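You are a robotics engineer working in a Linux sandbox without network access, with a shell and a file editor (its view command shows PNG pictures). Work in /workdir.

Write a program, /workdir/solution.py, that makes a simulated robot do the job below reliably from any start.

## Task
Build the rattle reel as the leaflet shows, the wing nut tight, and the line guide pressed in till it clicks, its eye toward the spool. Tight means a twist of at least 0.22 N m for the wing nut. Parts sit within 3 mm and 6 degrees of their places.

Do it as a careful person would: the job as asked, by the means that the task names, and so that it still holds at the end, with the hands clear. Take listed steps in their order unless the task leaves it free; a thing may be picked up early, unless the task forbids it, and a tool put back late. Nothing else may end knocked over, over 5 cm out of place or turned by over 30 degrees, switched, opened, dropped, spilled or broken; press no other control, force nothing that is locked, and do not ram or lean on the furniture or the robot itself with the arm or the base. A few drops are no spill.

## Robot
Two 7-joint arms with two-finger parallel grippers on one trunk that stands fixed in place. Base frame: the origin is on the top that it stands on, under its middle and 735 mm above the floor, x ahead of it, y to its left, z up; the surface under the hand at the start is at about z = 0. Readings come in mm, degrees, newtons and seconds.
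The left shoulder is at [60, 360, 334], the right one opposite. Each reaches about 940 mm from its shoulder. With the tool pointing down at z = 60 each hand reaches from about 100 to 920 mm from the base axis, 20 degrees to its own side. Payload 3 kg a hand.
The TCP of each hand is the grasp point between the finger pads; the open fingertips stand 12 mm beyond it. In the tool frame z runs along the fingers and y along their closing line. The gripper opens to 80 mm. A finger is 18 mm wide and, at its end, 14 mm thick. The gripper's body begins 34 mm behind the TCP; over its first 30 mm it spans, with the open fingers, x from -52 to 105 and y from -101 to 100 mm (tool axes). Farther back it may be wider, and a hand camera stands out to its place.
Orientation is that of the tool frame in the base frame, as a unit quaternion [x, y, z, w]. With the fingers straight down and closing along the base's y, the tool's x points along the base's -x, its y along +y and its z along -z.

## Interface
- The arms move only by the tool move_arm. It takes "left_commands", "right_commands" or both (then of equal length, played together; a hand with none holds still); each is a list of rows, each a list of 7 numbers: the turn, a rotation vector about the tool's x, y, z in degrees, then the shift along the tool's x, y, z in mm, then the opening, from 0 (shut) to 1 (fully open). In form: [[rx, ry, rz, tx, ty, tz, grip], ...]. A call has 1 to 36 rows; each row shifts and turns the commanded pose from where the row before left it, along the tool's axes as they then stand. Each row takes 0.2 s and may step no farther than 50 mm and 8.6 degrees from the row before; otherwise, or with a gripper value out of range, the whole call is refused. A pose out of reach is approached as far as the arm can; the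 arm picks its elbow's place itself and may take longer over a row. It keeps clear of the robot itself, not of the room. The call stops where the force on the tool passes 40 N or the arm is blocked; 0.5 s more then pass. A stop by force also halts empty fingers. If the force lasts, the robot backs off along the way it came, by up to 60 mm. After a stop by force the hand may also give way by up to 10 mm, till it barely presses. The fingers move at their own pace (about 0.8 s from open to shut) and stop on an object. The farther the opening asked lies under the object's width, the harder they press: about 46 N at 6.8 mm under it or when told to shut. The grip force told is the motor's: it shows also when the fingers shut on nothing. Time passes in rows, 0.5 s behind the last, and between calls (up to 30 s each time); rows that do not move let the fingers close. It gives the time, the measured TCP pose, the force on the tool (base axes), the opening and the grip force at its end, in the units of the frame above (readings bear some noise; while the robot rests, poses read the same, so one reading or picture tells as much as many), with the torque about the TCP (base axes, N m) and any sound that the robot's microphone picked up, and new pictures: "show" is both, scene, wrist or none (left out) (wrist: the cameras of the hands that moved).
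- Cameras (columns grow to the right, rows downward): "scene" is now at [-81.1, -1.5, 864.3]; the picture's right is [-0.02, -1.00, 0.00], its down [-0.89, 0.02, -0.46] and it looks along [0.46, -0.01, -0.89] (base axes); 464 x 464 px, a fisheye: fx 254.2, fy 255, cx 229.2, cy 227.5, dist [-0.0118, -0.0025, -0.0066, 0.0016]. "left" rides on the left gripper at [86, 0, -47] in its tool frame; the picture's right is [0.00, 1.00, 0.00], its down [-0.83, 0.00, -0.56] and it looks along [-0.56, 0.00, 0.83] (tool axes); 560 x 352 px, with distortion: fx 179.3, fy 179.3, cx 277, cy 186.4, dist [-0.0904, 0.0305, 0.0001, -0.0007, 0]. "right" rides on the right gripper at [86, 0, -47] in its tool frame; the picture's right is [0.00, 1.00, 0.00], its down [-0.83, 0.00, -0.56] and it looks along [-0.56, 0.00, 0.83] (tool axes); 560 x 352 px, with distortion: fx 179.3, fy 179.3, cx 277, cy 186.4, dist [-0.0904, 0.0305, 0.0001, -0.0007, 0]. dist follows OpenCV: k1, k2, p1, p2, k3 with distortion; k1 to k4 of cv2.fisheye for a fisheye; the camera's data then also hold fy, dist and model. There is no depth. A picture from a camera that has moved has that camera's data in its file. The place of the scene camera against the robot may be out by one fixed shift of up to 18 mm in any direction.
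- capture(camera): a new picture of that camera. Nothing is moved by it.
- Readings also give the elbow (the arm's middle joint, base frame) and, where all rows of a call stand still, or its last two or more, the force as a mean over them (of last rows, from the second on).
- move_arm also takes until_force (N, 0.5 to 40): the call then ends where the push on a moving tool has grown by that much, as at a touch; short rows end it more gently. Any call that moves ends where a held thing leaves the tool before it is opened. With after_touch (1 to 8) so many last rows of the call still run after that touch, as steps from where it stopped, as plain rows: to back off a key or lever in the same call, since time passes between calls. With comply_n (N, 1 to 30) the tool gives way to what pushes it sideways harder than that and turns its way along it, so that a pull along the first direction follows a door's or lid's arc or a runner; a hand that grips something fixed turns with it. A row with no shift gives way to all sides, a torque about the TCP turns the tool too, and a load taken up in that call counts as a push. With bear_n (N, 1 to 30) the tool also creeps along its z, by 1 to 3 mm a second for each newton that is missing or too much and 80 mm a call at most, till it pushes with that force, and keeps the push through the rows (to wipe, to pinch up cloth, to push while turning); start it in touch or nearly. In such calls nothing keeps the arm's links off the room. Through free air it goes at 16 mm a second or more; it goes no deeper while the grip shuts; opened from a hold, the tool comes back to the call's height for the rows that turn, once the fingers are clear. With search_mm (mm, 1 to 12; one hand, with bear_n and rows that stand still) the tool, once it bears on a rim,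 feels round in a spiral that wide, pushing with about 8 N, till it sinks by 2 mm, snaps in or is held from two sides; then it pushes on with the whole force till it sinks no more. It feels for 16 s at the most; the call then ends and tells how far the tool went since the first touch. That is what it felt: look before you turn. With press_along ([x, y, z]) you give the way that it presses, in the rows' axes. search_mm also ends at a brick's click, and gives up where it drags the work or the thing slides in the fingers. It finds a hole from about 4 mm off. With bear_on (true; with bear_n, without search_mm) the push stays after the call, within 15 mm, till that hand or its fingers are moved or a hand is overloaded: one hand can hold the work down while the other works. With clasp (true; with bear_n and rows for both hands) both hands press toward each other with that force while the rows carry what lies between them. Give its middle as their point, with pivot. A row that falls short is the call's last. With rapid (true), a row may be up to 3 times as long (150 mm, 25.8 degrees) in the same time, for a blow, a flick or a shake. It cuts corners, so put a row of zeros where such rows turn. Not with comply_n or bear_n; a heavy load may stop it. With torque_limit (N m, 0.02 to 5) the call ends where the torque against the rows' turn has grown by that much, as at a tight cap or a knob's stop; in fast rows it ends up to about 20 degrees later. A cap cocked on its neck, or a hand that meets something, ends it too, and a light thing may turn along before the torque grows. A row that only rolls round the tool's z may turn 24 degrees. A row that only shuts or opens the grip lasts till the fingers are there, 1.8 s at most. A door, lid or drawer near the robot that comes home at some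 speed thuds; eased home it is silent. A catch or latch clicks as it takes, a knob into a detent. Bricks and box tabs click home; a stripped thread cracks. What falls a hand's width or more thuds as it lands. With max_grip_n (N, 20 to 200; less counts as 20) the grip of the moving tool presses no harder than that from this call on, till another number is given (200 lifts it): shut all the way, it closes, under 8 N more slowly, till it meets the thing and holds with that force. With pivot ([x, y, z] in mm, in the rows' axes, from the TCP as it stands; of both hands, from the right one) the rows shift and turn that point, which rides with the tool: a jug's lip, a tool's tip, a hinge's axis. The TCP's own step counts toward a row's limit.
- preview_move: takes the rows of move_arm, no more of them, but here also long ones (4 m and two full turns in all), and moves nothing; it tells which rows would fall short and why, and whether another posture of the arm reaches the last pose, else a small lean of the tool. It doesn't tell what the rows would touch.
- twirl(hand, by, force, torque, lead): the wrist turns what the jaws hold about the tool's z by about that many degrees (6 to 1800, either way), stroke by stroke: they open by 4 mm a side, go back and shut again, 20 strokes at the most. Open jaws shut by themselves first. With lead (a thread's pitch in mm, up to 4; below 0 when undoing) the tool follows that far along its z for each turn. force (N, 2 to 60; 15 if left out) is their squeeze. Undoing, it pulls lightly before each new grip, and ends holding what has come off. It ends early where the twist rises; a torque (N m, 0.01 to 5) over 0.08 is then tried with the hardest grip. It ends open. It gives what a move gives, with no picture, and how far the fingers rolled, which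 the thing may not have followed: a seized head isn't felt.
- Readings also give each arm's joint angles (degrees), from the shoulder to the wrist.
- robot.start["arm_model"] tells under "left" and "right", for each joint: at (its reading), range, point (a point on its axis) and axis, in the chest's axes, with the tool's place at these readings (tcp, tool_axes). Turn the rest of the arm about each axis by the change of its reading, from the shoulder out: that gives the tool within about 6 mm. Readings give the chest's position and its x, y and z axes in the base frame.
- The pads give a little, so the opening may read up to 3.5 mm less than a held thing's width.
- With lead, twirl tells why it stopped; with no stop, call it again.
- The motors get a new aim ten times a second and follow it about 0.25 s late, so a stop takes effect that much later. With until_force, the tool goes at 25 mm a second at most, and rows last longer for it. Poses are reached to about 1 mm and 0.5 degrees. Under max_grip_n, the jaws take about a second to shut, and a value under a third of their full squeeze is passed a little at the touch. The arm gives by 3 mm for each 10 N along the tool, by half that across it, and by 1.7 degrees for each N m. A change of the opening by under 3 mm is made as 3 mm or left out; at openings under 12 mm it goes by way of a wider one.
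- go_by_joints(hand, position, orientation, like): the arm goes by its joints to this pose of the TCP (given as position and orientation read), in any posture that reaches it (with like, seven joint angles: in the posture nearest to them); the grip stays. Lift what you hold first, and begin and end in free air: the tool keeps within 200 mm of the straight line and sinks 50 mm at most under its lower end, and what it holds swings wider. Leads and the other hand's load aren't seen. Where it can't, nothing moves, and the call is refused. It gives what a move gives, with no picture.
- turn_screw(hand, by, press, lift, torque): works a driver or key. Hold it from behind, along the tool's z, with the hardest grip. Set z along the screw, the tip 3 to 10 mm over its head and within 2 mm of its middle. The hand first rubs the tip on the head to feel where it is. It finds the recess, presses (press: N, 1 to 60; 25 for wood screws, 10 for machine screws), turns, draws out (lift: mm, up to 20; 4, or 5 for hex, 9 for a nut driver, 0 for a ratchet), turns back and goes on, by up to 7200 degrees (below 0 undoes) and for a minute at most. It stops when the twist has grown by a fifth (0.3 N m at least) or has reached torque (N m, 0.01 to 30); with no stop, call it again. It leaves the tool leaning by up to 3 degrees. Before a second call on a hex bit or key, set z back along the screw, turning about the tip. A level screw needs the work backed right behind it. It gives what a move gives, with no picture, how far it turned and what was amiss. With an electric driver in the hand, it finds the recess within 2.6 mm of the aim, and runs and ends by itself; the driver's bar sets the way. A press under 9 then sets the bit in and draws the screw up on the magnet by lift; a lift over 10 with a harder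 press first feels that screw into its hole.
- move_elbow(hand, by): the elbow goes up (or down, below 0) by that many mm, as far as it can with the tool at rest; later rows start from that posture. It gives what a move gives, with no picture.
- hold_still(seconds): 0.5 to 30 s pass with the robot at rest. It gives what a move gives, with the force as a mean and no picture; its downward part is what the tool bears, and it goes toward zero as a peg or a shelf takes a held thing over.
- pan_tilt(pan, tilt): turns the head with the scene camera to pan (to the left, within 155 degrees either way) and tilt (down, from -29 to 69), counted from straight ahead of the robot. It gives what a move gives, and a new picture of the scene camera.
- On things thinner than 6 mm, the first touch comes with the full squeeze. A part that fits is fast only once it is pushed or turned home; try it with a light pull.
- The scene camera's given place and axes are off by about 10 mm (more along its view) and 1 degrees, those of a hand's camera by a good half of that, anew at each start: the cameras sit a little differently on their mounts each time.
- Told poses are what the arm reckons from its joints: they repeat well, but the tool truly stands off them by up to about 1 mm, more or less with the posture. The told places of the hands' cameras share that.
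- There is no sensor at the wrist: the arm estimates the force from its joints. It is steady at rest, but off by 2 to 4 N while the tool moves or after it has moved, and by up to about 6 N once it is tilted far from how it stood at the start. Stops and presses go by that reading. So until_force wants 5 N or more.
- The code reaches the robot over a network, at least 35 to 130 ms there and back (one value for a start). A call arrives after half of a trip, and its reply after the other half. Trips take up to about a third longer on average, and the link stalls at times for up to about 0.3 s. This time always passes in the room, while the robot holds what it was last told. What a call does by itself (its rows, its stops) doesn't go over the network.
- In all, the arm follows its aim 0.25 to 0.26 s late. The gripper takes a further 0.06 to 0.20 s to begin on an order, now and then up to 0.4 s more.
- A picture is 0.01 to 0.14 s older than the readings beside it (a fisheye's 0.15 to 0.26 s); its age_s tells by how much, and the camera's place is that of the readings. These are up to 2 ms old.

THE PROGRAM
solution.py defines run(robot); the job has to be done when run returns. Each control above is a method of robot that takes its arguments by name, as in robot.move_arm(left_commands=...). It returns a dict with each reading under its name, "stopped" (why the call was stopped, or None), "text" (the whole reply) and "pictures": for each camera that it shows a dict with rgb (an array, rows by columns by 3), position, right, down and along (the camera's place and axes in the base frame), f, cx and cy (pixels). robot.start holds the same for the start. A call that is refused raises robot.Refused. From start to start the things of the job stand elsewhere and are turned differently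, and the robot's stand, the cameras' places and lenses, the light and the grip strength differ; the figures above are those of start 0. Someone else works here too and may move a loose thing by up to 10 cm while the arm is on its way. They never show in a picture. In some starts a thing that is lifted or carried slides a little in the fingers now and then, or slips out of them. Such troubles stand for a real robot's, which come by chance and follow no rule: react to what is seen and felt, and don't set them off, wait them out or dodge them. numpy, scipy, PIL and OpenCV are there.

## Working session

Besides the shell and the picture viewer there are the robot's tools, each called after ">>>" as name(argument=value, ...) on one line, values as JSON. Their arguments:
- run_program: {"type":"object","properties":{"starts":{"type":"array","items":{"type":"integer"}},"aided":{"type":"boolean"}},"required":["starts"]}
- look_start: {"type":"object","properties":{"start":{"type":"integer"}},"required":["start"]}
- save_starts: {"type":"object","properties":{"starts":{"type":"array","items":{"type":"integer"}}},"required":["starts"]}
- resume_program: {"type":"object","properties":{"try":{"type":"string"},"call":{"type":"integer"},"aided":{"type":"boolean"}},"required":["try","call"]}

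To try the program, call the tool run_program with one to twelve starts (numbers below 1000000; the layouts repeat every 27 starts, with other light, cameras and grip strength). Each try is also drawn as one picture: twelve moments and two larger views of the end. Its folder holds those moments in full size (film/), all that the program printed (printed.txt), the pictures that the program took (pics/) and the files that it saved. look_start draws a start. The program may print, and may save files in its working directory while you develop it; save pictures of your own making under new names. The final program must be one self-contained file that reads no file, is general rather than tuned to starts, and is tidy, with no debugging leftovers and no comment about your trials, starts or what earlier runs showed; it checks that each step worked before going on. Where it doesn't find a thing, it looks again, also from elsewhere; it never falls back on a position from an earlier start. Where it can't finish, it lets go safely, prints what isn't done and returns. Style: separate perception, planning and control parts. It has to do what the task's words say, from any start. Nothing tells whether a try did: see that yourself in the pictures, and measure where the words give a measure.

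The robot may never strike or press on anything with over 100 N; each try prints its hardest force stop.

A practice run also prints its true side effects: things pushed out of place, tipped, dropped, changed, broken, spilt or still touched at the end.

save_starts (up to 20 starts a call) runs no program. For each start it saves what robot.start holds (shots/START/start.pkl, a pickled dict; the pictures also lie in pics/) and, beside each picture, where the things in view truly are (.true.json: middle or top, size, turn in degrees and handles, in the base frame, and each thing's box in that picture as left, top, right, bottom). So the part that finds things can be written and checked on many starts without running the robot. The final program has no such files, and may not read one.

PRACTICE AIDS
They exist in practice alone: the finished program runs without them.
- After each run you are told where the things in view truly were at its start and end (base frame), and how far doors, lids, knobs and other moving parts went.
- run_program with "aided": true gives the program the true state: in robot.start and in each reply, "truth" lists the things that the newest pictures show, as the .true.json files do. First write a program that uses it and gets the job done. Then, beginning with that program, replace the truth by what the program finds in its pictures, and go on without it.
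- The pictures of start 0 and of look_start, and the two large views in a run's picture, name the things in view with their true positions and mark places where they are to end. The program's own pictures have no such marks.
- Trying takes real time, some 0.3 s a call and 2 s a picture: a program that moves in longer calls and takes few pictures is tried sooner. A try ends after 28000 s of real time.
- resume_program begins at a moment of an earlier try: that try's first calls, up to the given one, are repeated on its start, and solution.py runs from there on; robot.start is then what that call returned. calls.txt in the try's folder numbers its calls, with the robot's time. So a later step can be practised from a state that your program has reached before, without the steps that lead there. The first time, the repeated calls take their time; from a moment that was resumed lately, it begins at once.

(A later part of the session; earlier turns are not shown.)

```bash
cd /workdir; cat src/g_job.py
```

```text
# ======================================================================================
# The job
# ======================================================================================

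class Step(NamedTuple):
    """One step of the leaflet. Heights are those of the part over its seat."""

    name: str
    carrier: str
    seats: list             # on the carrier
    rims: tuple             # the heights at which the part has to find its way in
    gap: float = 0.0        # the height at which it is let go
    fall: float = 0.0       # the greatest such height, where the hand has no room lower down
    fall_cost: float = 1.0

    @property
    def headroom(self):
        return self.rims[0] + 10


STEPS = [
    Step("spacer", "bracket", [(*AXLE_AT, 19)], (97,), fall=75, fall_cost=0.01),
    Step("bushing", "bracket", [(*AXLE_AT, 31)], (85,)),
    Step("red half", "bracket", [(*AXLE_AT, 31)], (85, 69), fall=16, fall_cost=0.03),
    Step("bell", "red half", [(*at, DISC_TOP) for at in BELL_PINS], (29, 11), gap=3, fall=8, fall_cost=0.1),
    Step("rung", "red half", [(*at, 4) for at in RUNG_HOLES], (8,), gap=3),
    Step("cream half", "red half", [(0, 0, 44)], (41, 25, 12)),
    Step("washer", "bracket", [(*AXLE_AT, 100)], (16,), fall=6, fall_cost=0.05),
    Step("wing nut", "bracket", [(*AXLE_AT, NUT_SEAT + THREAD)], (5.5,), gap=1.5),
    Step("guide", "bracket", [(*GUIDE_HOLE_AT, 10)], (9,), gap=3),
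]
SCATTERED = {"red half": 1, "cream half": 1, "bell": 3, "spacer": 1, "wing nut": 1}
SPARE_TRIES, SWEEPS = 10, 3
PRESSES = (22, 30, 36, 40)

# Places of the hands over the board for a look at everything: x, y, z, heading, lean.
LOOKOUTS = {
    "right": [(200, -70, 190, -20, -25), (230, -10, 170, 90, -10), (200, -50, 190, 190, -20)],
    "left": [(-90, -20, 190, 180, -25), (-40, -50, 170, -90, -10), (20, -10, 190, 0, -25), (-60, -20, 190, 80, -15)],
}
SEARCH_SPOTS = [(x, y, 0) for y in (-60, -230, 90) for x in (0, -170, 170, -340, 340)]


class Scout:
    """Moves the cameras about to find things."""

    def __init__(self, rig):
        self.rig, self.scene, self.arms = rig, rig.scene, rig.arms
        self.last_seen, self.sweeps = {}, Counter()

    def look_out(self, hand):
        arm, views = self.arms[hand], []
        for x, y, z, heading, lean in LOOKOUTS[hand]:
            if self.rig.travel(arm, self.scene.board.pose @ Pose([x, y, z], tool_down(heading, lean)), floor=150):
                views.append(arm.look())
        return views

    def survey(self):
        """Fixes the places of the board and of the cameras, and finds the parts."""
        scene = self.scene
        for arm in self.arms.values():
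            arm.move([arm.aim.shifted(max(350 - arm.aim.p[2], 0) * EZ)])
        views = {hand: self.look_out(hand) or self.look_out(hand) for hand in LOOKOUTS}
        for hand in HANDS:
            board, bracket = scene.board.at(scene.board.pose), scene.bracket.at(scene.bracket.pose)
            if not views[hand] or calibrate(views[hand], board, bracket) < FOUND:
                raise Stuck(f"the {hand} hand's camera doesn't show the board")
            if hand == HANDS[0]:
                scene.board.pose, scene.bracket.pose = (b.pose.shifted(-board.pose.p[2] * EZ) for b in (board, bracket))
            self.arms[hand].correct(scene.bracket.pose.p - bracket.pose.p)
            for view in views[hand]:
                view.drift = view.drift + self.arms[hand].offset
            learn_board_colour(views[hand], scene)
        views = views["left"] + views["right"]
        scene.leaflet.pose = scene.board.pose @ LEAFLET_BEHIND_BOARD
        locate_leaflet(views, scene)
        scene.loose = [Body(SHAPES[name], scene.board.pose @ Pose(at), name) for name in HOLDERS for at in HOLDERS[name]]
        for name, count in SCATTERED.items():
            scene.search(views, name, count)

    def looks_at(self, place, count, wanted=lambda pose: True, **kinds):
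        """Views of the place from different sides, as they are taken."""
        headings = []
        for arm, pose in viewpoints(place, list(self.arms.values()), Relief(self.scene.solids()), **kinds):
            heading = twist_of(pose.R)
            if len(headings) < count and all(abs(wrap(heading - other)) > 70 for other in headings) and wanted(pose):
                if self.rig.travel(arm, pose):
                    headings.append(heading)
                    yield self.rig.look(arm, place)

    def find_near(self, name, spot, count):
        views, place = [], np.array([*spot[:2], 60.0])
        for view in self.looks_at(place, count):
            views.append(view)
            if len(views) > 1 and self.scene.search(views, name, near=place, reach=180, least=0.45):
                return True
        return False

    def find(self, name):
        """Looks for a part round where it was last seen, then from the lookouts, then spot by spot."""
        scene = self.scene
        if name in self.last_seen and self.find_near(name, self.last_seen[name], 3):
            return True
        self.sweeps[name] += 1
        return self.sweeps[name] <= SWEEPS and bool(
            scene.search([view for hand in LOOKOUTS for view in self.look_out(hand)], name)
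            or any(self.find_near(name, spot, 2) for spot in scene.board.pose(SEARCH_SPOTS)))

    def verify(self, arm, part, felt):
        """Checks, from other sides if need be, that the part sits in its place; felt says that it was felt to."""
        scene, views = self.scene, []

        def in_sight(pose):
            points = part.pose(part.shape.corners)
            hidden = sum(body.hides(pose(CAMERA_IN_TOOL.p), points) for body in scene.solids(part))
            return np.mean(hidden == 0) > 0.3

        for view in itertools.chain([self.rig.look(arm, part.middle)], self.looks_at(part.middle, 3, in_sight)):
            views.append(view)
            if scene.shows(view, part):
                return
        hanging = scene.hanging(views, part)
        if hanging:
            scene.loose.append(hanging)
        if hanging or scene.search(views, part.name, near=part.middle, reach=200, least=SURE) or not felt:
            scene.built.remove(part)
            self.last_seen[part.name] = part.middle
            raise Mishap(f"the {part.name} didn't stay in its place")
        print(f"The {part.name} was felt to go in, but can't be seen there.")

    def inspect_rungs(self):
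        """Looks down on the spool; a rung that doesn't stand upright in its hole counts as loose again."""
        scene = self.scene
        views = list(self.looks_at(scene.axle + 70 * EZ, 2, heights=(68,), leans=(-35,), ahead=30))
        scene.refit_spool(views)
        for rung in [body for body in scene.built if body.name == "rung"]:
            share, seen = scene.stance_of(views, rung)
            if views and (share < 0.5 or seen.pose.tilt > 5):
                scene.built.remove(rung)
                scene.loose += [seen] * (share >= 0.5)
                self.last_seen["rung"] = rung.middle
                raise Mishap("a rung doesn't stand upright")


class Builder:
    """Takes the leaflet's steps one by one."""

    def __init__(self, robot, board_pose):
        self.scene = Scene(board_pose)
        self.rig = Rig(robot, self.scene)
        self.scout = Scout(self.rig)
        self.arms = list(self.rig.arms.values())
        self.tight, self.clicked, self.shortcut = False, False, True

    def free_seats(self, step):
        seats = [self.scene.fitted(step.carrier).pose @ Pose(at) for at in step.seats]
        taken = [body.pose.p for body in self.scene.built if body.name == step.name]
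        return [seat for seat in seats if all(np.linalg.norm(seat.p - p) > 12 for p in taken)]

    def goal_of(self, step):
        seats = self.free_seats(step)
        if step.name == "bell":
            seats.sort(key=lambda seat: np.linalg.norm(seat.p - self.rig.arms["right"].chain.shoulder))
        yaws = range(0, 360, 15 if step.name == "wing nut" else PERIODS.get(step.name, 15))
        costs = [0.0, 4.0] if step.name == "guide" else [0.0] * len(yaws)
        return Goal([seats[0] @ Pose(R=turn(EZ, yaw)) for yaw in yaws], costs, step.fall, step.fall_cost)

    def choose(self, step, goal):
        parts = [part for part in self.scene.loose if part.name == step.name][:3]
        for detours in (0, 2):
            plans = [plan(part, goal, self.scene, self.arms, detours, self.shortcut) for part in parts]
            choices = min(filter(None, plans), key=lambda choices: choices.best().cost, default=None)
            if choices and (detours or choices.best().cost < EASY_ENOUGH):
                return choices
        self.shortcut = True
        if parts:
            self.scout.last_seen[step.name] = parts[0].middle
            self.scene.loose.remove(parts[0])
        raise Mishap(f"no {step.name} is seen where a hand can take it")

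    def fetch(self, choices, headroom):
        """Takes the part in a hand by the best transfer that the arm can follow; gives that, or None."""
        scene, rig, part = self.scene, self.rig, choices.part
        for _ in range(24):
            transfer = choices.best()
            if transfer is None:
                break
            arm, grip = rig.arms[transfer.hand], transfer.grip
            pick, place = part.pose @ grip.pose, transfer.seat @ grip.pose
            arm.opening = grip.width + ROOM_TO_TAKE
            if not rig.travel(arm, pick.shifted((max(part.highest + 32, 82) - pick.p[2]) * EZ), [pick]):
                choices.reject(transfer, placing=False)
            elif not rig.can_carry(arm, pick, place.shifted(headroom * EZ), place.shifted(transfer.fall * EZ)):
                choices.reject(transfer, placing=True)
            else:
                self.scout.last_seen[part.name] = part.middle
                if not scene.confirm(rig.look(arm, part.middle), part):
                    raise Mishap(f"the {part.name} isn't where it was")
                if np.linalg.norm((part.pose @ grip.pose).p - pick.p) > 3.5:
                    raise Mishap(f"the {part.name} lies a little off")
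                taken = arm.take(part, grip)
                scene.loose.remove(part)
                if not taken:
                    raise Mishap(f"the fingers missed the {part.name}")
                return transfer
        for arm in self.arms:
            rig.park(arm)
        return None

    def check_hold(self, arm):
        if not arm.holds():
            name, arm.held = arm.held.name, None
            self.scout.last_seen[name] = arm.pose.p
            arm.set_opening(arm.grip.width + ROOM_TO_LEAVE)
            raise Mishap(f"the {name} slipped out of the fingers")

    def carry(self, arm, seat, headroom):
        self.check_hold(arm)
        place = seat @ arm.held.pose.inverse()
        arrived = self.rig.travel(arm, place.shifted(headroom * EZ))
        self.check_hold(arm)
        if not arrived:
            raise Mishap(f"the arm didn't get there with the {arm.held.name}")

    def put_aside(self, arm, transfer):
        part = arm.held
        self.carry(arm, transfer.seat, transfer.fall + 25)
        arm.lower(transfer.seat @ part.pose.inverse(), end=transfer.fall - 0.5)
        arm.let_go()
        arm.rise(50, 20.0)
        self.scout.last_seen[part.name] = transfer.seat.p
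        self.scene.search([self.rig.look(arm, transfer.seat.p)], part.name, near=transfer.seat.p, reach=70)

    def free_hand(self, arm):
        """Puts down what the hand still holds after a mishap."""
        part, = arm.load()
        goal = goal_aside(part, self.scene, self.arms)
        grip = arm.grip._replace(pose=arm.held.pose.inverse())
        choices = Choices(part, goal, self.scene, [arm], [grip], held=True) if goal.seats else None
        while arm.held:
            transfer = choices and choices.best()
            if not transfer:
                raise Stuck(f"there is no place to put the {part.name} down")
            try:
                self.put_aside(arm, transfer)
            except Mishap:
                choices.reject(transfer, placing=True)

    def align(self, arm, step, seat):
        """Brings the held part over its seat and looks at it; gives the height at which it is to be let go."""
        scene, carrier = self.scene, self.scene.fitted(step.carrier)
        self.carry(arm, carrier.pose @ seat, step.headroom)
        view = self.rig.look(arm, carrier.pose(seat.p) + step.rims[0] * EZ)
        self.check_hold(arm)
        held, = arm.load()
        self.held_share = refit_held(view, held, arm.grip, scene.solids())
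        arm.held.pose = arm.pose.inverse() @ held.pose
        if step.name in ("bell", "rung"):
            scene.refit_spool([view], [held])
        place, width = carrier.pose @ seat @ arm.held.pose.inverse(), round(arm.width)
        cost, fall = room_cost(Relief(scene.solids()), place, finger_points(width + ROOM_TO_LEAVE, width),
                               max(step.fall, step.gap) + 2.5, step.fall_cost)
        if np.isinf(cost) or not arm.can_follow([place.shifted(fall * EZ)]):
            raise Mishap(f"the {step.name} has slid too far in the fingers")
        return max(fall, step.gap)

    def fit_part(self, arm, step, transfer):
        scene, carrier = self.scene, self.scene.fitted(step.carrier)
        seat = carrier.pose.inverse() @ transfer.seat
        for _ in range(1 if step.name == "cream half" else 3):
            end = self.align(arm, step, seat)
            inside = arm.insert(carrier.pose @ seat, step.rims, end, keyed=step.name == "cream half")
            if inside or not arm.holds():
                break
            arm.rise(step.headroom - arm.height_over(carrier.pose @ seat))
        else:
            raise Mishap(f"the {step.name} won't go in")
        part = arm.held.at(carrier.pose @ seat)
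        if inside and step.name == "guide":
            self.clicked = arm.press(part.pose @ arm.held.pose.inverse(), PRESSES)
        elif inside and step.name == "cream half" and arm.height_over(part.pose) > 3:
            arm.press(part.pose @ arm.held.pose.inverse(), (15,))
        lift = step.headroom - arm.height_over(part.pose)
        arm.let_go()
        scene.built.append(part)
        arm.rise(max(lift - 12, 150 - arm.aim.p[2]), 20.0)
        self.scout.verify(arm, part, inside)

    def place_part(self, step):
        """One move of the step's part: to its seat if it can go there, else aside."""
        scene = self.scene
        if sum(body.name == step.name for body in scene.loose + scene.built) < len(step.seats):
            self.scout.find(step.name)
        if step.name == "cream half":
            self.scout.inspect_rungs()
        goal = self.goal_of(step)
        choices = self.choose(step, goal)
        transfer = self.fetch(choices, step.headroom if choices.goal is goal else 40)
        self.shortcut = transfer is not None
        if transfer and choices.goal is goal:
            self.fit_part(self.rig.arms[transfer.hand], step, transfer)
        elif transfer:
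            self.put_aside(self.rig.arms[transfer.hand], transfer)

    def tighten(self):
        """Screws the wing nut down from where it sits on its thread."""
        nut, home = self.scene.fitted("wing nut"), self.scene.axle[2] + NUT_SEAT
        for arm, grasp in screwing_poses(nut, self.arms):
            arm.opening = 40.0
            if self.rig.travel(arm, grasp.shifted(45 * EZ), [grasp]):
                self.rig.look(arm, nut.middle)
                tight, turned = arm.screw_down(grasp, nut.pose.p[2] - home)
                arm.rise(45)
                self.scene.refit_nut(self.rig.look(arm, nut.middle), max(nut.pose.p[2] - turned * PITCH / 360, home))
                self.scout.verify(arm, nut, tight)
                self.tight = tight and nut.pose.p[2] < home + 3.5
                break
        if not self.tight:
            raise Mishap("the wing nut isn't tight on the washer")

    def push_guide(self):
        """Presses on the guide's eye with the shut fingers."""
        guide = self.scene.fitted("guide")
        top = np.array([*guide.pose.p[:2], guide.highest])
        for arm, pose in viewpoints(top, self.arms, Relief(self.scene.solids(guide)), (FINGERTIP + 8,), (0,)):
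            arm.opening = 0.0
            if self.rig.travel(arm, pose.shifted(20 * EZ), [pose]):
                arm.clicked = False
                arm.move([pose], step=5.0)
                self.clicked = arm.press(pose.shifted(-8 * EZ), PRESSES)
                arm.rise(60, 20.0)
                return

    def move_away(self, part):
        choices = choices_aside(part, self.scene, self.arms)
        transfer = choices and self.fetch(choices, 40)
        if transfer:
            self.put_aside(self.rig.arms[transfer.hand], transfer)

    def attempt(self, action, *arguments):
        """Runs the action; after a mishap, it frees the hands."""
        try:
            action(*arguments)
        except Mishap as mishap:
            print(f"Trying again: {mishap}.")
            for arm in self.arms:
                if arm.held:
                    self.free_hand(arm)

    def make_room(self):
        """Moves the later parts that lie awkwardly to better places, while the spool isn't yet in the way."""
        for name in ("wing nut", "bell", "cream half"):
            for attempt in range(SCATTERED[name] + 2):
                awkward = [part for part in self.scene.loose
                           if part.name == name and hard_to_take(part, self.scene, self.arms)]
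                if not awkward:
                    break
                self.attempt(self.move_away, awkward[attempt % len(awkward)])

    def steps_left(self):
        return [step for step in STEPS if sum(body.name == step.name for body in self.scene.built) < len(step.seats)]

    def build(self):
        self.scout.survey()
        self.assemble()

    def assemble(self):
        tries = Counter()
        while steps := self.steps_left():
            step = steps[0]
            tries[step.name] += 1
            if tries[step.name] > SPARE_TRIES + 2 * len(step.seats):
                raise Stuck(f"the work doesn't get on to the {step.name}")
            if step.name == "red half" and tries[step.name] == 1:
                self.make_room()
            if step.name == "guide" and not self.tight:
                self.attempt(self.tighten)
            else:
                self.attempt(self.place_part, step)
        if not self.clicked:
            self.push_guide()

    def withdraw(self):
        """Sets down what is still in a hand, right below it, and takes the hands out of the way."""
        for arm in self.arms:
            if arm.held:
                arm.lower(arm.aim.shifted(-arm.load()[0].lowest * EZ))
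                arm.let_go()
        for arm in self.arms:
            if not arm.parked:
                self.rig.park(arm)

    def undone(self):
        return ([f"the {step.name} isn't fitted" for step in self.steps_left()] +
                ["the wing nut isn't tight"] * (not self.tight) + ["the guide hasn't clicked"] * (not self.clicked))


def locate_board(robot):
    """The board's pose from the head's camera, which looks about if need be."""
    picture = robot.start["pictures"]["scene"]
    for pan, tilt in ((-30, 60), (30, 60), (0, 45), (-70, 55), (70, 55), (0, 65)):
        if pose := find_board(View(picture, Mount())):
            return pose
        picture = robot.pan_tilt(pan=pan, tilt=tilt)["pictures"]["scene"]
    return None


def run(robot):
    board_pose = locate_board(robot)
    if board_pose is None:
        print("Not done: the parts board is nowhere to be seen, and nothing is built.")
        return
    builder = Builder(robot, board_pose)
    for work in (builder.build, builder.withdraw):
        try:
            work()
        except (Stuck, robot.Refused) as trouble:
            print(f"Stopping: {trouble}.")
    undone = builder.undone()
    print(f"Not done: {'; '.join(undone)}." if undone else "The reel is built.")
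```

```bash
cd /workdir; cat src/f_control.py src/d_detect.py | head -c 29900
```

```text
# ======================================================================================
# Control
# ======================================================================================

class Stuck(Exception):
    """A step that the robot can't do."""


class Mishap(Exception):
    """Something that went wrong, which a new try may put right."""


class Arm:
    """One arm: its readings, the pose that it was last told, and its camera."""

    TIGHT = 0.55  # N m as read; the reading may be 0.2 over the true twist

    def __init__(self, robot, hand):
        self.robot, self.hand = robot, hand
        self.mount, self.chain = Mount(), Chain(robot.start, hand)
        self.held, self.grip, self.parked, self.clicked = None, None, False, False
        self.offset = np.zeros(3)
        self.read(robot.start)
        self.aim = self.pose
        self.opening = FULL_OPENING if self.width > 75 else self.width

    def read(self, reply):
        def reading(name):
            return np.array(reply[f"{self.hand}_{name}"], float)

        self.reply = reply
        self.pose = Pose(reading("position") + self.offset, Rotation.from_quat(reading("orientation")).as_matrix())
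        self.width = float(reading("width"))
        self.force, self.torque = reading("wrist_force"), reading("wrist_torque")
        self.joints = reading("joint angles")
        self.clicked |= any(sound in str(reply.get("heard")) for sound in ("click", "snap"))

    def rows_through(self, poses, step=48.0, swing=8.4):
        """Rows that lead from the aim through the poses, each with the aim that it leaves."""
        rows, start = [], self.aim
        for goal in poses:
            spin = Rotation.from_matrix(start.R.T @ goal.R).as_rotvec(degrees=True)
            count = int(max(np.linalg.norm(goal.p - start.p) / step, np.linalg.norm(spin) / swing)) + 1
            shift, R = (goal.p - start.p) / count, Rotation.from_rotvec(spin / count, degrees=True).as_matrix()
            for _ in range(count):
                row = [*(spin / count), *(shift @ start.R), self.opening / FULL_OPENING]
                start = Pose(start.p + shift, start.R @ R)
                rows.append(([float(x) for x in row], start))
        return rows

    def send(self, rows, **options):
        self.read(self.robot.move_arm(**{f"{self.hand}_commands": rows}, **options))
        return not self.reply["stopped"] and "out of reach" not in self.reply["text"]

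    def move(self, poses, step=48.0, swing=8.4, **options):
        """Goes through the poses; tells whether the arm got to the end."""
        rows = self.rows_through(poses, step, swing)
        for first in range(0, len(rows), 36):
            chunk = rows[first:first + 36]
            before, self.aim = self.aim, chunk[-1][1]
            if not self.send([row for row, _ in chunk], **options):
                self.resume_from_stop(before)
                return False
            self.follow_reading()
        return True

    def resume_from_stop(self, before):
        if "row's line" in (self.reply["stopped"] or "") and np.allclose(before.R, self.aim.R, atol=1e-3):
            way = unit(self.aim.p - before.p)
            self.aim = self.aim.shifted(way * (way @ (self.pose.p - self.aim.p)))
            if np.linalg.norm(self.aim.p - self.pose.p) < 2.0:
                return
        self.aim = self.pose

    def follow_reading(self):
        """Draws the reckoned aim toward the reading: in free air the arm keeps that close to it."""
        spin = Rotation.from_matrix(self.pose.R @ self.aim.R.T).as_rotvec()
        gap = self.pose.p - self.aim.p
        if np.linalg.norm(self.force) < 6.0:
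            self.aim = Pose(self.pose.p - np.clip(0.7 * gap, -0.45, 0.45),
                            Rotation.from_rotvec(0.25 * spin).as_matrix() @ self.aim.R)

    def can_follow(self, poses):
        stride = len(poses) // 16 + 1
        poses = poses[:2] + poses[2:-3:stride] + poses[2:][-3:]
        rows = [row for row, _ in self.rows_through(poses, step=600.0, swing=90.0)]
        try:
            return "fall short" not in self.robot.preview_move(**{f"{self.hand}_commands": rows})["text"]
        except self.robot.Refused:
            return False

    def unwind(self, goal):
        """Gets out of a cramped posture: high up by any way, and from there to the goal joint by joint."""
        up = self.aim.shifted(max(190 - self.aim.p[2], 0) * EZ)
        out = unit((up.p - self.chain.shoulder) * [1, 1, 0])
        for z, reach in itertools.product((340, 280, 240), (0, 50, 100)):
            way = [up, Pose([*(up.p + reach * out)[:2], max(z, up.p[2])], up.R)]
            if self.can_follow(way) and self.move(way):
                self.read(self.robot.go_by_joints(
                    hand=self.hand, position=goal.p.tolist(), like=self.chain.postures([goal])[0][0].tolist(),
                    orientation=Rotation.from_matrix(goal.R).as_quat().tolist()))
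                self.aim = self.pose
                return not self.reply["stopped"]
        return False

    def still_row(self):
        return [0.0] * 6 + [self.opening / FULL_OPENING]

    def set_opening(self, opening, **options):
        self.opening = float(np.clip(opening, 0, FULL_OPENING))
        self.send([self.still_row()] * 2, **options)

    def rise(self, by, step=5.0):
        return self.move([self.aim.shifted(by * EZ)], step=step)

    def lower(self, goal, rims=(), end=0.0):
        """Feels its way down to end mm over the goal, slowest near the rims; gives how far it fell short."""
        heights = [max(self.aim.p[2] - goal.p[2], end + 0.1)]
        while heights[-1] > end:
            near = min(abs(heights[-1] - 1 - rim) for rim in (*rims, 0)) < 4
            heights.append(max(heights[-1] - (1.5 if near else 4.5), end))
        self.move([goal.shifted(height * EZ) for height in heights[1:]], until_force=8)
        return self.pose.p[2] - goal.p[2] - end

    def take(self, part, grip):
        """Comes down on the part from right above it, pinches it and lifts it; tells whether it has it."""
        pick, self.clicked = part.pose @ grip.pose, False
        self.move([pick.shifted((part.highest + 18 - pick.p[2]) * EZ)])
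        if self.lower(pick) < 2.5:
            pose = self.pose.inverse() @ part.pose
            self.set_opening(0)
            if -4.5 < self.width - grip.width < 3.5 and self.width > 1.0:
                self.held = part.at(pose.shifted(-pose(grip.pinch)[1] * EY))
                self.grip = grip._replace(width=self.width)
                out = part.pose.axis if part.pose.tilt < 45 else EZ
                self.move([self.aim.shifted(10 * out), self.aim.shifted(10 * out + 16 * EZ)], step=5.0)
                return True
            self.set_opening(max(grip.width, self.width) + ROOM_TO_TAKE)
        self.rise(part.highest + 30 - self.aim.p[2], 10.0)
        return False

    def holds(self):
        return self.width > max(self.grip.width - 5.0, 1.0)

    def let_go(self):
        self.set_opening(max(self.width, self.grip.width) + 1 + ROOM_TO_LEAVE)
        self.held = None
        self.rise(12, 4.0)

    def height_over(self, seat):
        """How far the held part is over its seat."""
        return self.pose(self.held.pose.p)[2] - seat.p[2]

    def insert(self, seat, rims, end, keyed):
        """Lowers the held part over its rims, pecking about where it meets one; tells whether it is in.

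        A keyed part is centred before its last rim, and has to be turned right to get over that.
        """
        shifts = [Pose(r * toward(a + first)) for r, first in ((0.9, 0), (1.7, 30)) for a in (0, 180, 60, 240, 120, 300)]
        spins = [Pose(R=turn(EZ, angle)) for angle in (2, -2, 4, -4)]
        hold, centred = self.held.pose.inverse(), Pose()
        place = seat @ hold
        self.move([place.shifted((rims[0] + 4) * EZ)], step=4.0)
        while True:
            self.lower(place, rims, end)
            height = self.height_over(seat)
            if height < max(end + 2.5, rims[-1] - 4.0) or not self.holds():
                return self.holds()
            if keyed and height < rims[-1] + 5 and spins:
                place = seat @ centred @ spins.pop(0) @ hold
            elif shifts and (height > rims[-1] + 5 or not keyed):
                centred = shifts.pop(0)
                place = seat @ centred @ hold
            else:
                return False
            up = self.pose.p[2] + 3
            self.move([Pose([*self.aim.p[:2], up], self.aim.R), Pose([*place.p[:2], up], place.R)])

    def press(self, place, forces):
        """Presses down past the place, each time harder, till something clicks; tells whether it did."""
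        for force in forces:
            if not self.clicked:
                self.move([place.shifted(-22 * EZ)], step=1.5, until_force=force)
        return self.clicked

    def roll(self, by, rest=0, **options):
        """Turns the tool clockwise about its own axis, and rests for some rows; gives how far it got."""
        before, count = twist_of(self.pose.R), int(np.ceil(by / 12))
        self.send([[0, 0, by / count, 0, 0, 0, self.opening / FULL_OPENING]] * count + [self.still_row()] * rest, **options)
        self.aim = self.pose
        return by / 2 + wrap(before - twist_of(self.pose.R) - by / 2)

    def stroke(self, **options):
        """Turns the pinched nut as far as the wrist has room, in small steps once it resists; gives (tight, how far)."""
        room = max(self.chain.roll_sense * (self.joints[6] - self.chain.limits[:, 6].mean()) + 75, 5.0)
        turned = self.roll(room, torque_limit=0.25, **options)
        for _ in range(40):
            if (self.torque[2] > 0.2 or self.reply["stopped"]) and turned < room + 50:
                turned += self.roll(3, rest=3)
                if self.torque[2] > self.TIGHT:
                    return True, turned
            elif turned < room - 3:
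                turned += self.roll(room - turned, torque_limit=0.25)
        return False, turned

    def screw_down(self, grasp, depth):
        """Turns a wing nut down by up to that depth, from this pose of the tool on it; gives (tight, how far)."""
        tight, total, start = False, 0.0, grasp.shifted(EZ)
        if self.lower(start) > 2.5:
            return tight, total
        for stroke in range(20):
            self.move([start])
            self.set_opening(0)
            pinched = self.width > 12
            if pinched:
                tight, turned = self.stroke(**({"bear_n": 5} if stroke in (0, 1, 14) else {}))
                total += turned
            self.set_opening(50)
            self.aim = self.pose
            if tight or not pinched:
                break
            over = Pose(grasp.p + (1 - min(total * PITCH / 360, depth)) * EZ, tool_down(twist_of(self.pose.R)))
            start = over @ Pose(R=turn(EZ, -180))
            self.move([over, over @ Pose(R=turn(EZ, -90)), start])
        return tight, total

    def look(self):
        self.send([self.still_row()], show="wrist")
        view = View(self.reply["pictures"][self.hand], self.mount, self.pose.shifted(-self.offset), self.width)
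        view.drift = self.offset.copy()
        return view

    def correct(self, offset):
        """Takes note of how far the tool truly stands off its told place."""
        self.pose, self.aim = self.pose.shifted(offset - self.offset), self.aim.shifted(offset - self.offset)
        self.offset = offset.copy()

    def load(self):
        return [] if self.held is None else [self.held.at(self.pose @ self.held.pose)]

    def cloud(self):
        """Points on the hand and on what it holds, in the tool's frame."""
        held = [] if self.held is None else [self.held.pose(self.held.shape.skin(4.0))]
        opening = round(max(self.width, self.opening))
        return np.vstack([palm_points(), finger_points(opening, opening), *held])


class Rig:
    """Both arms, moved round the things of the scene; one is parked while the other works."""

    PARKS = {"left": (-15.0, 380.0, 430.0), "right": (-85.0, 520.0, 380.0)}
    CRUISE = 85.0

    def __init__(self, robot, scene):
        self.scene = scene
        self.arms = {hand: Arm(robot, hand) for hand in HANDS}

    def travel(self, arm, goal, then=(), floor=CRUISE):
        """Takes the hand to the goal by a clear way, if it can then go on; tells whether it got there."""
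        for other in self.arms.values():
            if other is not arm and not other.parked:
                self.park(other)
        return self.drive(arm, goal, then, floor)

    def ways(self, arm, start, joints, goal, cloud, floor=CRUISE):
        hubs = [self.scene.board.pose([x, 0, 0]) for x in (0, 200)] + [arm.chain.shoulder + 430 * EX]
        return routes(arm.chain, joints, start, goal, cloud, Relief(self.scene.solids()), floor, hubs)

    def drive(self, arm, goal, then, floor):
        for way in self.ways(arm, arm.aim, arm.joints, goal, arm.cloud(), floor):
            if arm.can_follow(way + list(then)):
                arm.parked = False
                return arm.move(way)
        return False

    def can_carry(self, arm, pick, above, place):
        """Whether the arm, which stands over the pick, can go on from there to the place."""
        ways = self.ways(arm, pick, arm.joints, above, arm.cloud(), self.CRUISE + 50)
        return any(arm.can_follow([pick, *way, place]) for way in ways)

    def look(self, arm, focus):
        """A picture from the hand, whose place is put right by the board and the bracket in it."""
        view = arm.look()
        self.scene.register(view, focus, arm.load())
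        arm.correct(view.drift)
        return view

    def park(self, arm):
        bearing, radius, z = self.PARKS[arm.hand]
        place = arm.chain.shoulder + radius * toward(bearing)
        rest = Pose([*place[:2], z], tool_down(bearing))
        arm.parked = self.drive(arm, rest, (), 150.0) or arm.unwind(rest)
        if not arm.parked:
            raise Stuck(f"the {arm.hand} arm can't get out of the way")


# ======================================================================================
# Perception: the board, the cameras' mounts and the parts
# ======================================================================================

FOUND, SURE = 0.3, 0.6
# A rung has the colour of its rack, and so agrees less with its picture.
FAINTNESS = {"rung": 0.6}


def top_view(view, frame, half, step, z):
    """The picture laid flat on level z of the frame: (colours, which cells are in view)."""
    xs, ys = np.meshgrid(np.arange(-half[0], half[0] + 1, step), np.arange(-half[1], half[1] + 1, step))
    pixels, inside = view.project(frame(np.c_[xs.ravel(), ys.ravel(), np.full(xs.size, z)]))
    return view.colours(pixels).reshape(*xs.shape, 3), inside.reshape(xs.shape)


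def find_board(view):
    """The blue parts board in the head's picture, to about 2 cm, or None."""
    step, middle = 5.0, np.array([350.0, 0.0, 0.0])
    xs, ys = np.meshgrid(np.arange(-310, 311, step), np.arange(-170, 171, step))
    on_board = (np.abs(xs) < BOARD_HALF[0]) & (np.abs(ys) < BOARD_HALF[1])
    cells = np.c_[xs.ravel(), ys.ravel(), np.full(xs.size, BOARD_TOP + 3)]
    wood = (BOARD.distance(cells) < 1) | (BRACKET.distance(BRACKET_ON_BOARD.local(cells)) < 1)
    pattern = np.where(on_board & ~wood.reshape(xs.shape), 1.0, -1.0).astype(np.float32)
    best = (-1.0, None)
    for yaw in range(0, 180, 2):
        frame = upright(middle, yaw)
        colours, inside = top_view(view, frame, (750, 750), step, BOARD_TOP)
        blueness = np.log((colours[:, :, 2].clip(0) + 8) / (colours[:, :, 0].clip(0) + 8))
        blue = (np.clip(blueness / 0.15, 0, 1) * inside).astype(np.float32)
        for flip in (0, 180):
            scores = cv2.matchTemplate(blue, pattern[::-1, ::-1] if flip else pattern, cv2.TM_CCORR)
            _, score, _, corner = cv2.minMaxLoc(scores / (pattern > 0).sum())
            if score > best[0]:
                best = (score, upright(frame([corner[0] * step - 440, corner[1] * step - 580, 0]), yaw + flip))
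    return best[1] if best[0] > 0.35 else None


def seat_camera_on_fingers(views):
    """A first, rough correction of a hand camera's place from where it sees the fingers."""
    view = views[0]
    for reach, step, blur in ((16, 1.6, 2.0), (2, 0.5, 1.0)):
        shifts = grid(reach, step, np.eye(3))
        score = sum(scan([v], Body(finger_marks(v.opening), v.tool), shifts @ v.pose.R.T, blur=blur,
                         on_gripper=True) for v in views)
        view.mount.error = view.mount.error @ Pose(-shifts[score.argmax()])


def calibrate(views, board, bracket):
    """Fixes a hand camera's mount and the places of board and bracket; gives the share matched."""
    seat_camera_on_fingers(views)
    for view in views:
        seen = board.at(board.pose)
        for reach, step, blur in ((51, 3.0, 2.5), (4, 1.0, 1.0)):
            shifts = grid(reach, step)
            score = scan([view], seen, shifts, blur=blur)
            score += scan([view], bracket.at(seen.pose @ BRACKET_ON_BOARD), shifts, blur=blur)
            seen.pose = seen.pose.shifted(shifts[score.argmax()])
        view.drift = board.pose.p - seen.pose.p
    offset = np.median([view.drift for view in views], axis=0)
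    board.pose = board.pose.shifted(-offset)
    for view in views:
        view.drift = np.zeros(3)
    loose = (5, 5, 2, 0, 0, 2)
    fit(views, [(board, loose)], reaches=(9, 7, 6, 5, 4, 3), mount=(3, 3, 3, 1, 1, 1), drift=0.1)
    bracket.pose = board.pose @ BRACKET_ON_BOARD
    return fit(views, [(board, loose), (bracket, loose)], reaches=(3, 2.5, 2, 1.5, 1.5),
               mount=(3, 3, 3, 1, 1, 1), drift=0.2)


def locate_leaflet(views, scene):
    shifts = grid(48, 3.0, scene.board.pose.R.T[:2])
    tries = [scene.leaflet.at(scene.leaflet.pose.turned(turn(EZ, yaw))) for yaw in range(-6, 7)]
    scores = np.array([scan(views, body, shifts, [scene.board], blur=1.5) for body in tries])
    best, shift = np.unravel_index(scores.argmax(), scores.shape)
    if scores.max() > 0.4:
        scene.leaflet.pose = tries[best].pose.shifted(shifts[shift])
        fit(views, [(scene.leaflet, (5, 5, 0, 1, 0, 2), scene.leaflet.pose)], [scene.board])


def learn_board_colour(views, scene):
    points = scene.board.pose(grid(130, 13, (2 * EX, EY)) + (BOARD_TOP + 1) * EZ)
    tones = [view.colours(view.project(points[view.sees(points, scene.solids())])[0], view.tones) for view in views]
    views[0].mount.board_colour = np.median(np.vstack(tones), axis=0)


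def overlap(views, body, others):
    """How well the body's outline and the patch of its colour cover each other, 0 to 1."""
    common = either = 0.0
    for view in views:
        pixels, inside = view.project(body.pose(body.shape.corners))
        if inside.mean() > 0.5:
            low, high = pixels.min(0), pixels.max(0)
            ticks = [np.linspace(a - 0.3 * (b - a), b + 0.3 * (b - a), 40) for a, b in zip(low, high)]
            pixels = np.stack(np.meshgrid(*ticks), -1).reshape(-1, 2)
            rays, depth = view.rays(pixels), np.linalg.norm(body.middle - view.eye)
            depths = np.minimum(depth, (body.lowest + 3 - view.eye[2]) / np.minimum(rays[:, 2], -1e-3))
            seen = view.sees(view.eye + rays * depths[:, None], others, 1.0)
            covered = body.hides(view.eye, view.eye + 2 * depth * rays[seen])
            like = view.colours(pixels[seen], view.likeness(body.name))[:, 0].clip(0, 1)
            common += (like * covered).sum()
            either += np.maximum(like, covered).sum() + 0.1 * (~seen).sum()
    return common / max(either, 100.0)


def settle(views, body, others, sigmas, reach=0.0):
    """Lays the body on its picture from up to reach mm off; gives how well it agrees there, 0 to 1."""
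    if reach:
        shifts = grid(reach, reach / 5)
        body.pose = body.pose.shifted(shifts[scan(views, body, shifts, others).argmax()])
    share = fit(views, [(body, sigmas, Pose(body.middle))], others, reaches=(4, 3, 2, 1.5))
    return float(np.sqrt(share * overlap(views, body, others)))


def colour_peaks(views, name, scene, frame, half, most):
    """Places within the area round the frame where the part's colour stands on the table in all views."""
    step, shape = 3.0, SHAPES[name]
    xs, ys = np.meshgrid(np.arange(-half[0], half[0] + 1, step), np.arange(-half[1], half[1] + 1, step))
    points = frame(np.c_[xs.ravel(), ys.ravel(), np.zeros(xs.size)])
    size = np.ptp(shape.corners, axis=0)
    points[:, 2] = scene.ground(points) + min(size.min() / 2, 8.0)
    total, count = np.zeros(xs.size), np.zeros(xs.size)
    for view in views:
        seen = view.sees(points, scene.solids(), 1.0)
        seen[seen] = view.sees(points[seen], [scene.stand, scene.leaflet, Body(MASTS, Pose())], 6.0)
        total[seen] += view.colours(view.project(points[seen])[0], view.likeness(name))[:, 0]
        count += seen
    colour = (total / (count + 0.3)).reshape(xs.shape)
    blur = np.median(size) / 4 / step
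    merit = cv2.GaussianBlur(colour, (0, 0), blur) - cv2.GaussianBlur(colour, (0, 0), 4 * blur)
    peaks = np.flatnonzero((merit >= cv2.dilate(merit, np.ones((int(4 * blur) | 3,) * 2))) & (merit > 0.1))
    return points[peaks[np.argsort(-merit.ravel()[peaks])][:most]]


def stances(name, place, scene):
    """The ways in which the part may rest with its middle over the place: lists of poses, with sigmas."""
    shape = SHAPES[name]
    foot = shape.corners[shape.corners[:, 2] < 1.5] * [1, 1, 0]
    level = np.median(scene.ground(place + 0.4 * foot))
    slope = np.linalg.lstsq(np.c_[foot[:, :2], np.ones(len(foot))], scene.ground(place + foot), rcond=None)[0]
    place = np.array([*place[:2], level])
    spins = [turn(EZ, yaw) for yaw in range(0, PERIODS.get(name, 1), 6 if "half" in name else 12)]
    yield [resting(shape, place, R) for R in spins], (3, 3, 0.5, 0.7, 0.7, 6)
    if "half" in name and 0.03 < np.hypot(*slope[:2]) < 0.4:
        tipped = turn_between(EZ, unit([-slope[0], -slope[1], 1]))
        yield [Pose([*resting(shape, place, tipped).p[:2], slope[2] + 1], tipped @ R) for R in spins], (4, 4, 3, 5, 5, 6)
    if name == "wing nut":
        yield [resting(shape, place, turn(EZ, yaw) @ turn(EY, 20)) for yaw in range(0, 360, 15)], (3, 3, 2, 8, 8, 8)
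    for tilt in LYING.get(name, [])[:1]:
        yield [resting(shape, place, turn(EZ, yaw) @ turn(EX, tilt)) for yaw in range(0, 360, 15)], (3, 3, 0.5, 1, 1, 10)


def recognise(views, name, place, scene):
    """The likeliest pose of such a part at about this place: (agreement, body)."""
    others, found = scene.solids(), []
    middle = np.array([*place[:2], scene.ground(place[None])[0] + 10])
    views = sorted((view for view in views if view.sees(middle[None], others)[0]),
                   key=lambda view: np.linalg.norm(view.eye - middle))[:3]
    shifts = grid(*((12, 2.0) if "half" in name else (6, 1.2)))
    for poses, sigmas in stances(name, place, scene):
        bodies = [Body(SHAPES[name], pose, name) for pose in poses]
        scores = np.array([scan(views, body, shifts, others, most=150) for body in bodies])
        for k in np.argsort(-scores.max(1))[:3]:
            bodies[k].pose = bodies[k].pose.shifted(shifts[scores[k].argmax()])
            found.append((settle(views, bodies[k], others, sigmas), bodies[k]))
    return max(found, key=lambda item: item[0])


def refit_held(view, held, grip, others):
    """Finds how a part sits in the fingers now; gives the share of its edges that matched."""
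    def pinch(body):
        across = view.tool.R[:, 1]
        return Pose(body.pose(grip.pinch), np.c_[unit(np.cross(across, -body.pose.axis)), across, -body.pose.axis])

    def refit(body):
        spin = 2.0 * (body.name in PERIODS)
        return fit([view], [(body, (0.5, 0.3, 1.0, 0.5, 2.0, spin), pinch(body))], others), body

    if "half" in held.name:
        turned = [held.at(held.pose @ Pose(R=turn(EZ, yaw))) for yaw in range(-20, 21, 2)]
        held.pose = max(turned, key=lambda body: scan([view], body, np.zeros((1, 3)), others, most=600)[0]).pose
    frame = pinch(held)
    share, best = refit(held.at(held.pose))
    if share < SURE:
        shifts = grid(10, 1.0, (0.5 * frame.R[:, 0], frame.R[:, 2]))
        tries = [held.at(held.pose.turned(turn(frame.R[:, 1], tip), frame.p)) for tip in range(-42, 43, 3)]
        scores = np.array([scan([view], body, shifts, others) for body in tries])
        for k in np.argsort(-scores.max(1))[:3]:
            other_share, other = refit(tries[k].at(tries[k].pose.shifted(shifts[scores[k].argmax()])))
            if other_share > share + 0.15:
                share, best = other_share, other
    held.pose = best.pose
    return share


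class Scene:
    """What the robot knows to stand on the table."""

    AREA = (400, 300)

    def __init__(self, board_pose):
        self.board = Body(BOARD, board_pose, "board")
        self.bracket = Body(BRACKET, board_pose @ BRACKET_ON_BOARD, "bracket")
        self.leaflet = Body(LEAFLET, board_pose @ LEAFLET_BEHIND_BOARD, "leaflet")
        self.stand = Body(STAND, Pose(), "stand")
        self.loose, self.built, self.empty_spots = [], [], []

    @property
    def axle(self):
        return self.bracket.pose([*AXLE_AT, 0])

    def solids(self, without=None):
        fixed = [self.board, self.bracket, self.leaflet, self.stand]
        return [body for body in fixed + self.loose + self.built if body is not without]

    def ground(self, points):
        """The height of the broad, level top that lies under each point."""
        heights = np.zeros(len(points))
        for body in [self.board, self.bracket, *(b for b in self.built if "half" in b.name)]:
            for frame, *size in body.shape.boxes + body.shape.cylinders:
                q = np.abs((body.pose @ frame).local(points))[:, :2]
                if len(size) == 2:
                    on = (np.hypot(*q.T) < size[0]) & (size[0] > 20)
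                else:
                    on = (q < size[0][:2]).all(1) & (size[0][:2].min() > 10)
                heights[on] = np.maximum(heights[on], body.pose(frame.p)[2] + np.atleast_1d(size[-1])[-1])
        return heights

    def register(self, view, focus, held):
        """Shifts the view till the fixed things, above all near the focus, lie on their pictures."""
        fixed = [(body, np.zeros(6)) for body in (self.board, self.bracket)]
        fit([view], fixed, self.solids() + held, reaches=(3, 2, 1.5, 1.5), drift=0.5, focus=focus)

    def fitted(self, name):
        return next(body for body in [self.bracket, *self.built] if body.name == name)

    def refit_spool(self, views, held=(), focus=None):
        """Follows the red half, which has some play and can turn on its bushing, with all that it carries."""
        red = self.fitted("red half")
        rungs = [body for body in self.built if body.name == "rung"]
        spool = Body(spool_shape(11, 44, BELL_PINS, [red.pose.local(rung.pose.p)[:2] for rung in rungs]), red.pose)
        others = [body for body in self.solids(red) if body not in rungs]
        fit(views, [(spool, (0.3, 0.3, 0.2, 0, 0, 3))], [*others, *held], focus=focus)
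        change = spool.pose @ red.pose.inverse()
        for body in self.built[self.built.index(red):]:
            body.pose = change @ body.pose

    def refit_nut(self, view, height):
        """Follows the wing nut, which has been turned down to about this height."""
        nut = self.fitted("wing nut")
        tries = [nut.at(upright([*nut.pose.p[:2], height], yaw)) for yaw in range(0, 180, 4)]
        nut.pose = max(tries, key=lambda body: scan([view], body, grid(1, 1), self.solids(nut)).max()).pose
        fit([view], [(nut, (0.3, 0.3, 1.0, 0, 0, 3))], self.solids(nut))

    def stance_of(self, views, rung):
        """A fitted rung as the views show it: upright, or leaning in its hole."""
        others, pivot = self.solids(rung), rung.pose([0, 0, 4])
        tries = [rung.at(rung.pose)] + [rung.at(rung.pose.turned(turn(toward(way), lean), pivot))
                                        for lean in (8, 13) for way in range(0, 360, 15)]
        scores = np.array([scan(views, body, grid(1, 1), others).max() for body in tries])
        tries = [tries[k] for k in {0, *np.argsort(-scores)[:2]}]
        shares = [fit(views, [(body, (0.5, 0.5, 0.5, 2, 2, 0), Pose(pivot))], others) for body in tries]
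        self.shares = shares
        return max(zip(shares, tries), key=lambda item: item[0] - 0.1 * (item[1].pose.tilt > 5))

    def search(self, views, name, count=1, near=None, reach=130, least=FOUND):
        """Looks for loose parts of this name, anywhere or near a place, and takes them into the scene."""
        frame, half = (self.board.pose, self.AREA) if near is None else (Pose(near), (reach, reach))
        found = [recognise(views, name, place, self) for place in colour_peaks(views, name, self, frame, half, count + 3)]
        taken = []
        for agreement, body in sorted(found, key=lambda item: -item[0]):
            doubted = any(np.linalg.norm(body.middle - spot) < 10 for spot in self.empty_spots)
            apart = all(np.linalg.norm(body.middle - other.middle) > 12 for other in taken)
            if agreement > (SURE if doubted else least) and apart and len(taken) < count:
                taken.append(body)
                if body.pose.tilt < 3.5:
                    body.pose = body.pose.turned(turn_between(body.pose.axis, EZ), body.middle)
        self.loose += taken
        return taken

    def confirm(self, view, part):
        """Refits a loose part to a near view, or looks for it round about; tells whether it is still there."""
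        spin = 4 if part.name in PERIODS or part.pose.tilt > 45 else 0
        tip = 2.0 if 3 < part.pose.tilt < 45 else 0.2
        tries = {reach: part.at(part.pose) for reach in (0.0, 4.0)}
        scores = {reac
```

```bash
cd /workdir; cat src/f_control.py src/d_detect.py | tail -c +29901
```

```text
h: settle([view], body, self.solids(part), (3, 3, tip / 2, tip, tip, spin), reach)
                  for reach, body in tries.items()}
        reach = max(scores, key=lambda reach: scores[reach] - 0.015 * reach)
        self.agreement = agreement = scores[reach] / FAINTNESS.get(part.name, 1.0)
        if agreement < SURE:
            self.loose.remove(part)
            if self.search([view], part.name, near=part.middle, least=max(FOUND, agreement + 0.1)) or agreement < FOUND:
                self.empty_spots.append(part.middle)
                return False
            self.loose.append(part)
        part.pose = tries[reach].pose
        return True

    def shows(self, view, part):
        """Whether the view shows the fitted part in its place."""
        seen, others = part.at(part.pose), self.solids(part)
        self.count = len(visible_edges(view, part, others)[0])
        self.seen = seen
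        self.share = share = fit([view], [(seen, (0.5, 0.5, 1.0, 1, 1, 3 * (part.name in PERIODS)))], others)
        return self.count > 20 and share > 0.5 and np.linalg.norm(seen.middle - part.middle) < 3.0

    def hanging(self, views, part):
        """The part where it hangs over its place, if the views show it there."""
        shifts = np.outer(np.arange(4.0, 100.0), EZ)
        seen = part.at(part.pose.shifted(shifts[scan(views, part, shifts, self.solids(part)).argmax()]))
        agreement = settle(views, seen, self.solids(part), (1, 1, 2, 3, 3, 3 * (part.name in PERIODS)))
        return seen if agreement > SURE and seen.middle[2] > part.middle[2] + 3.0 else None
```

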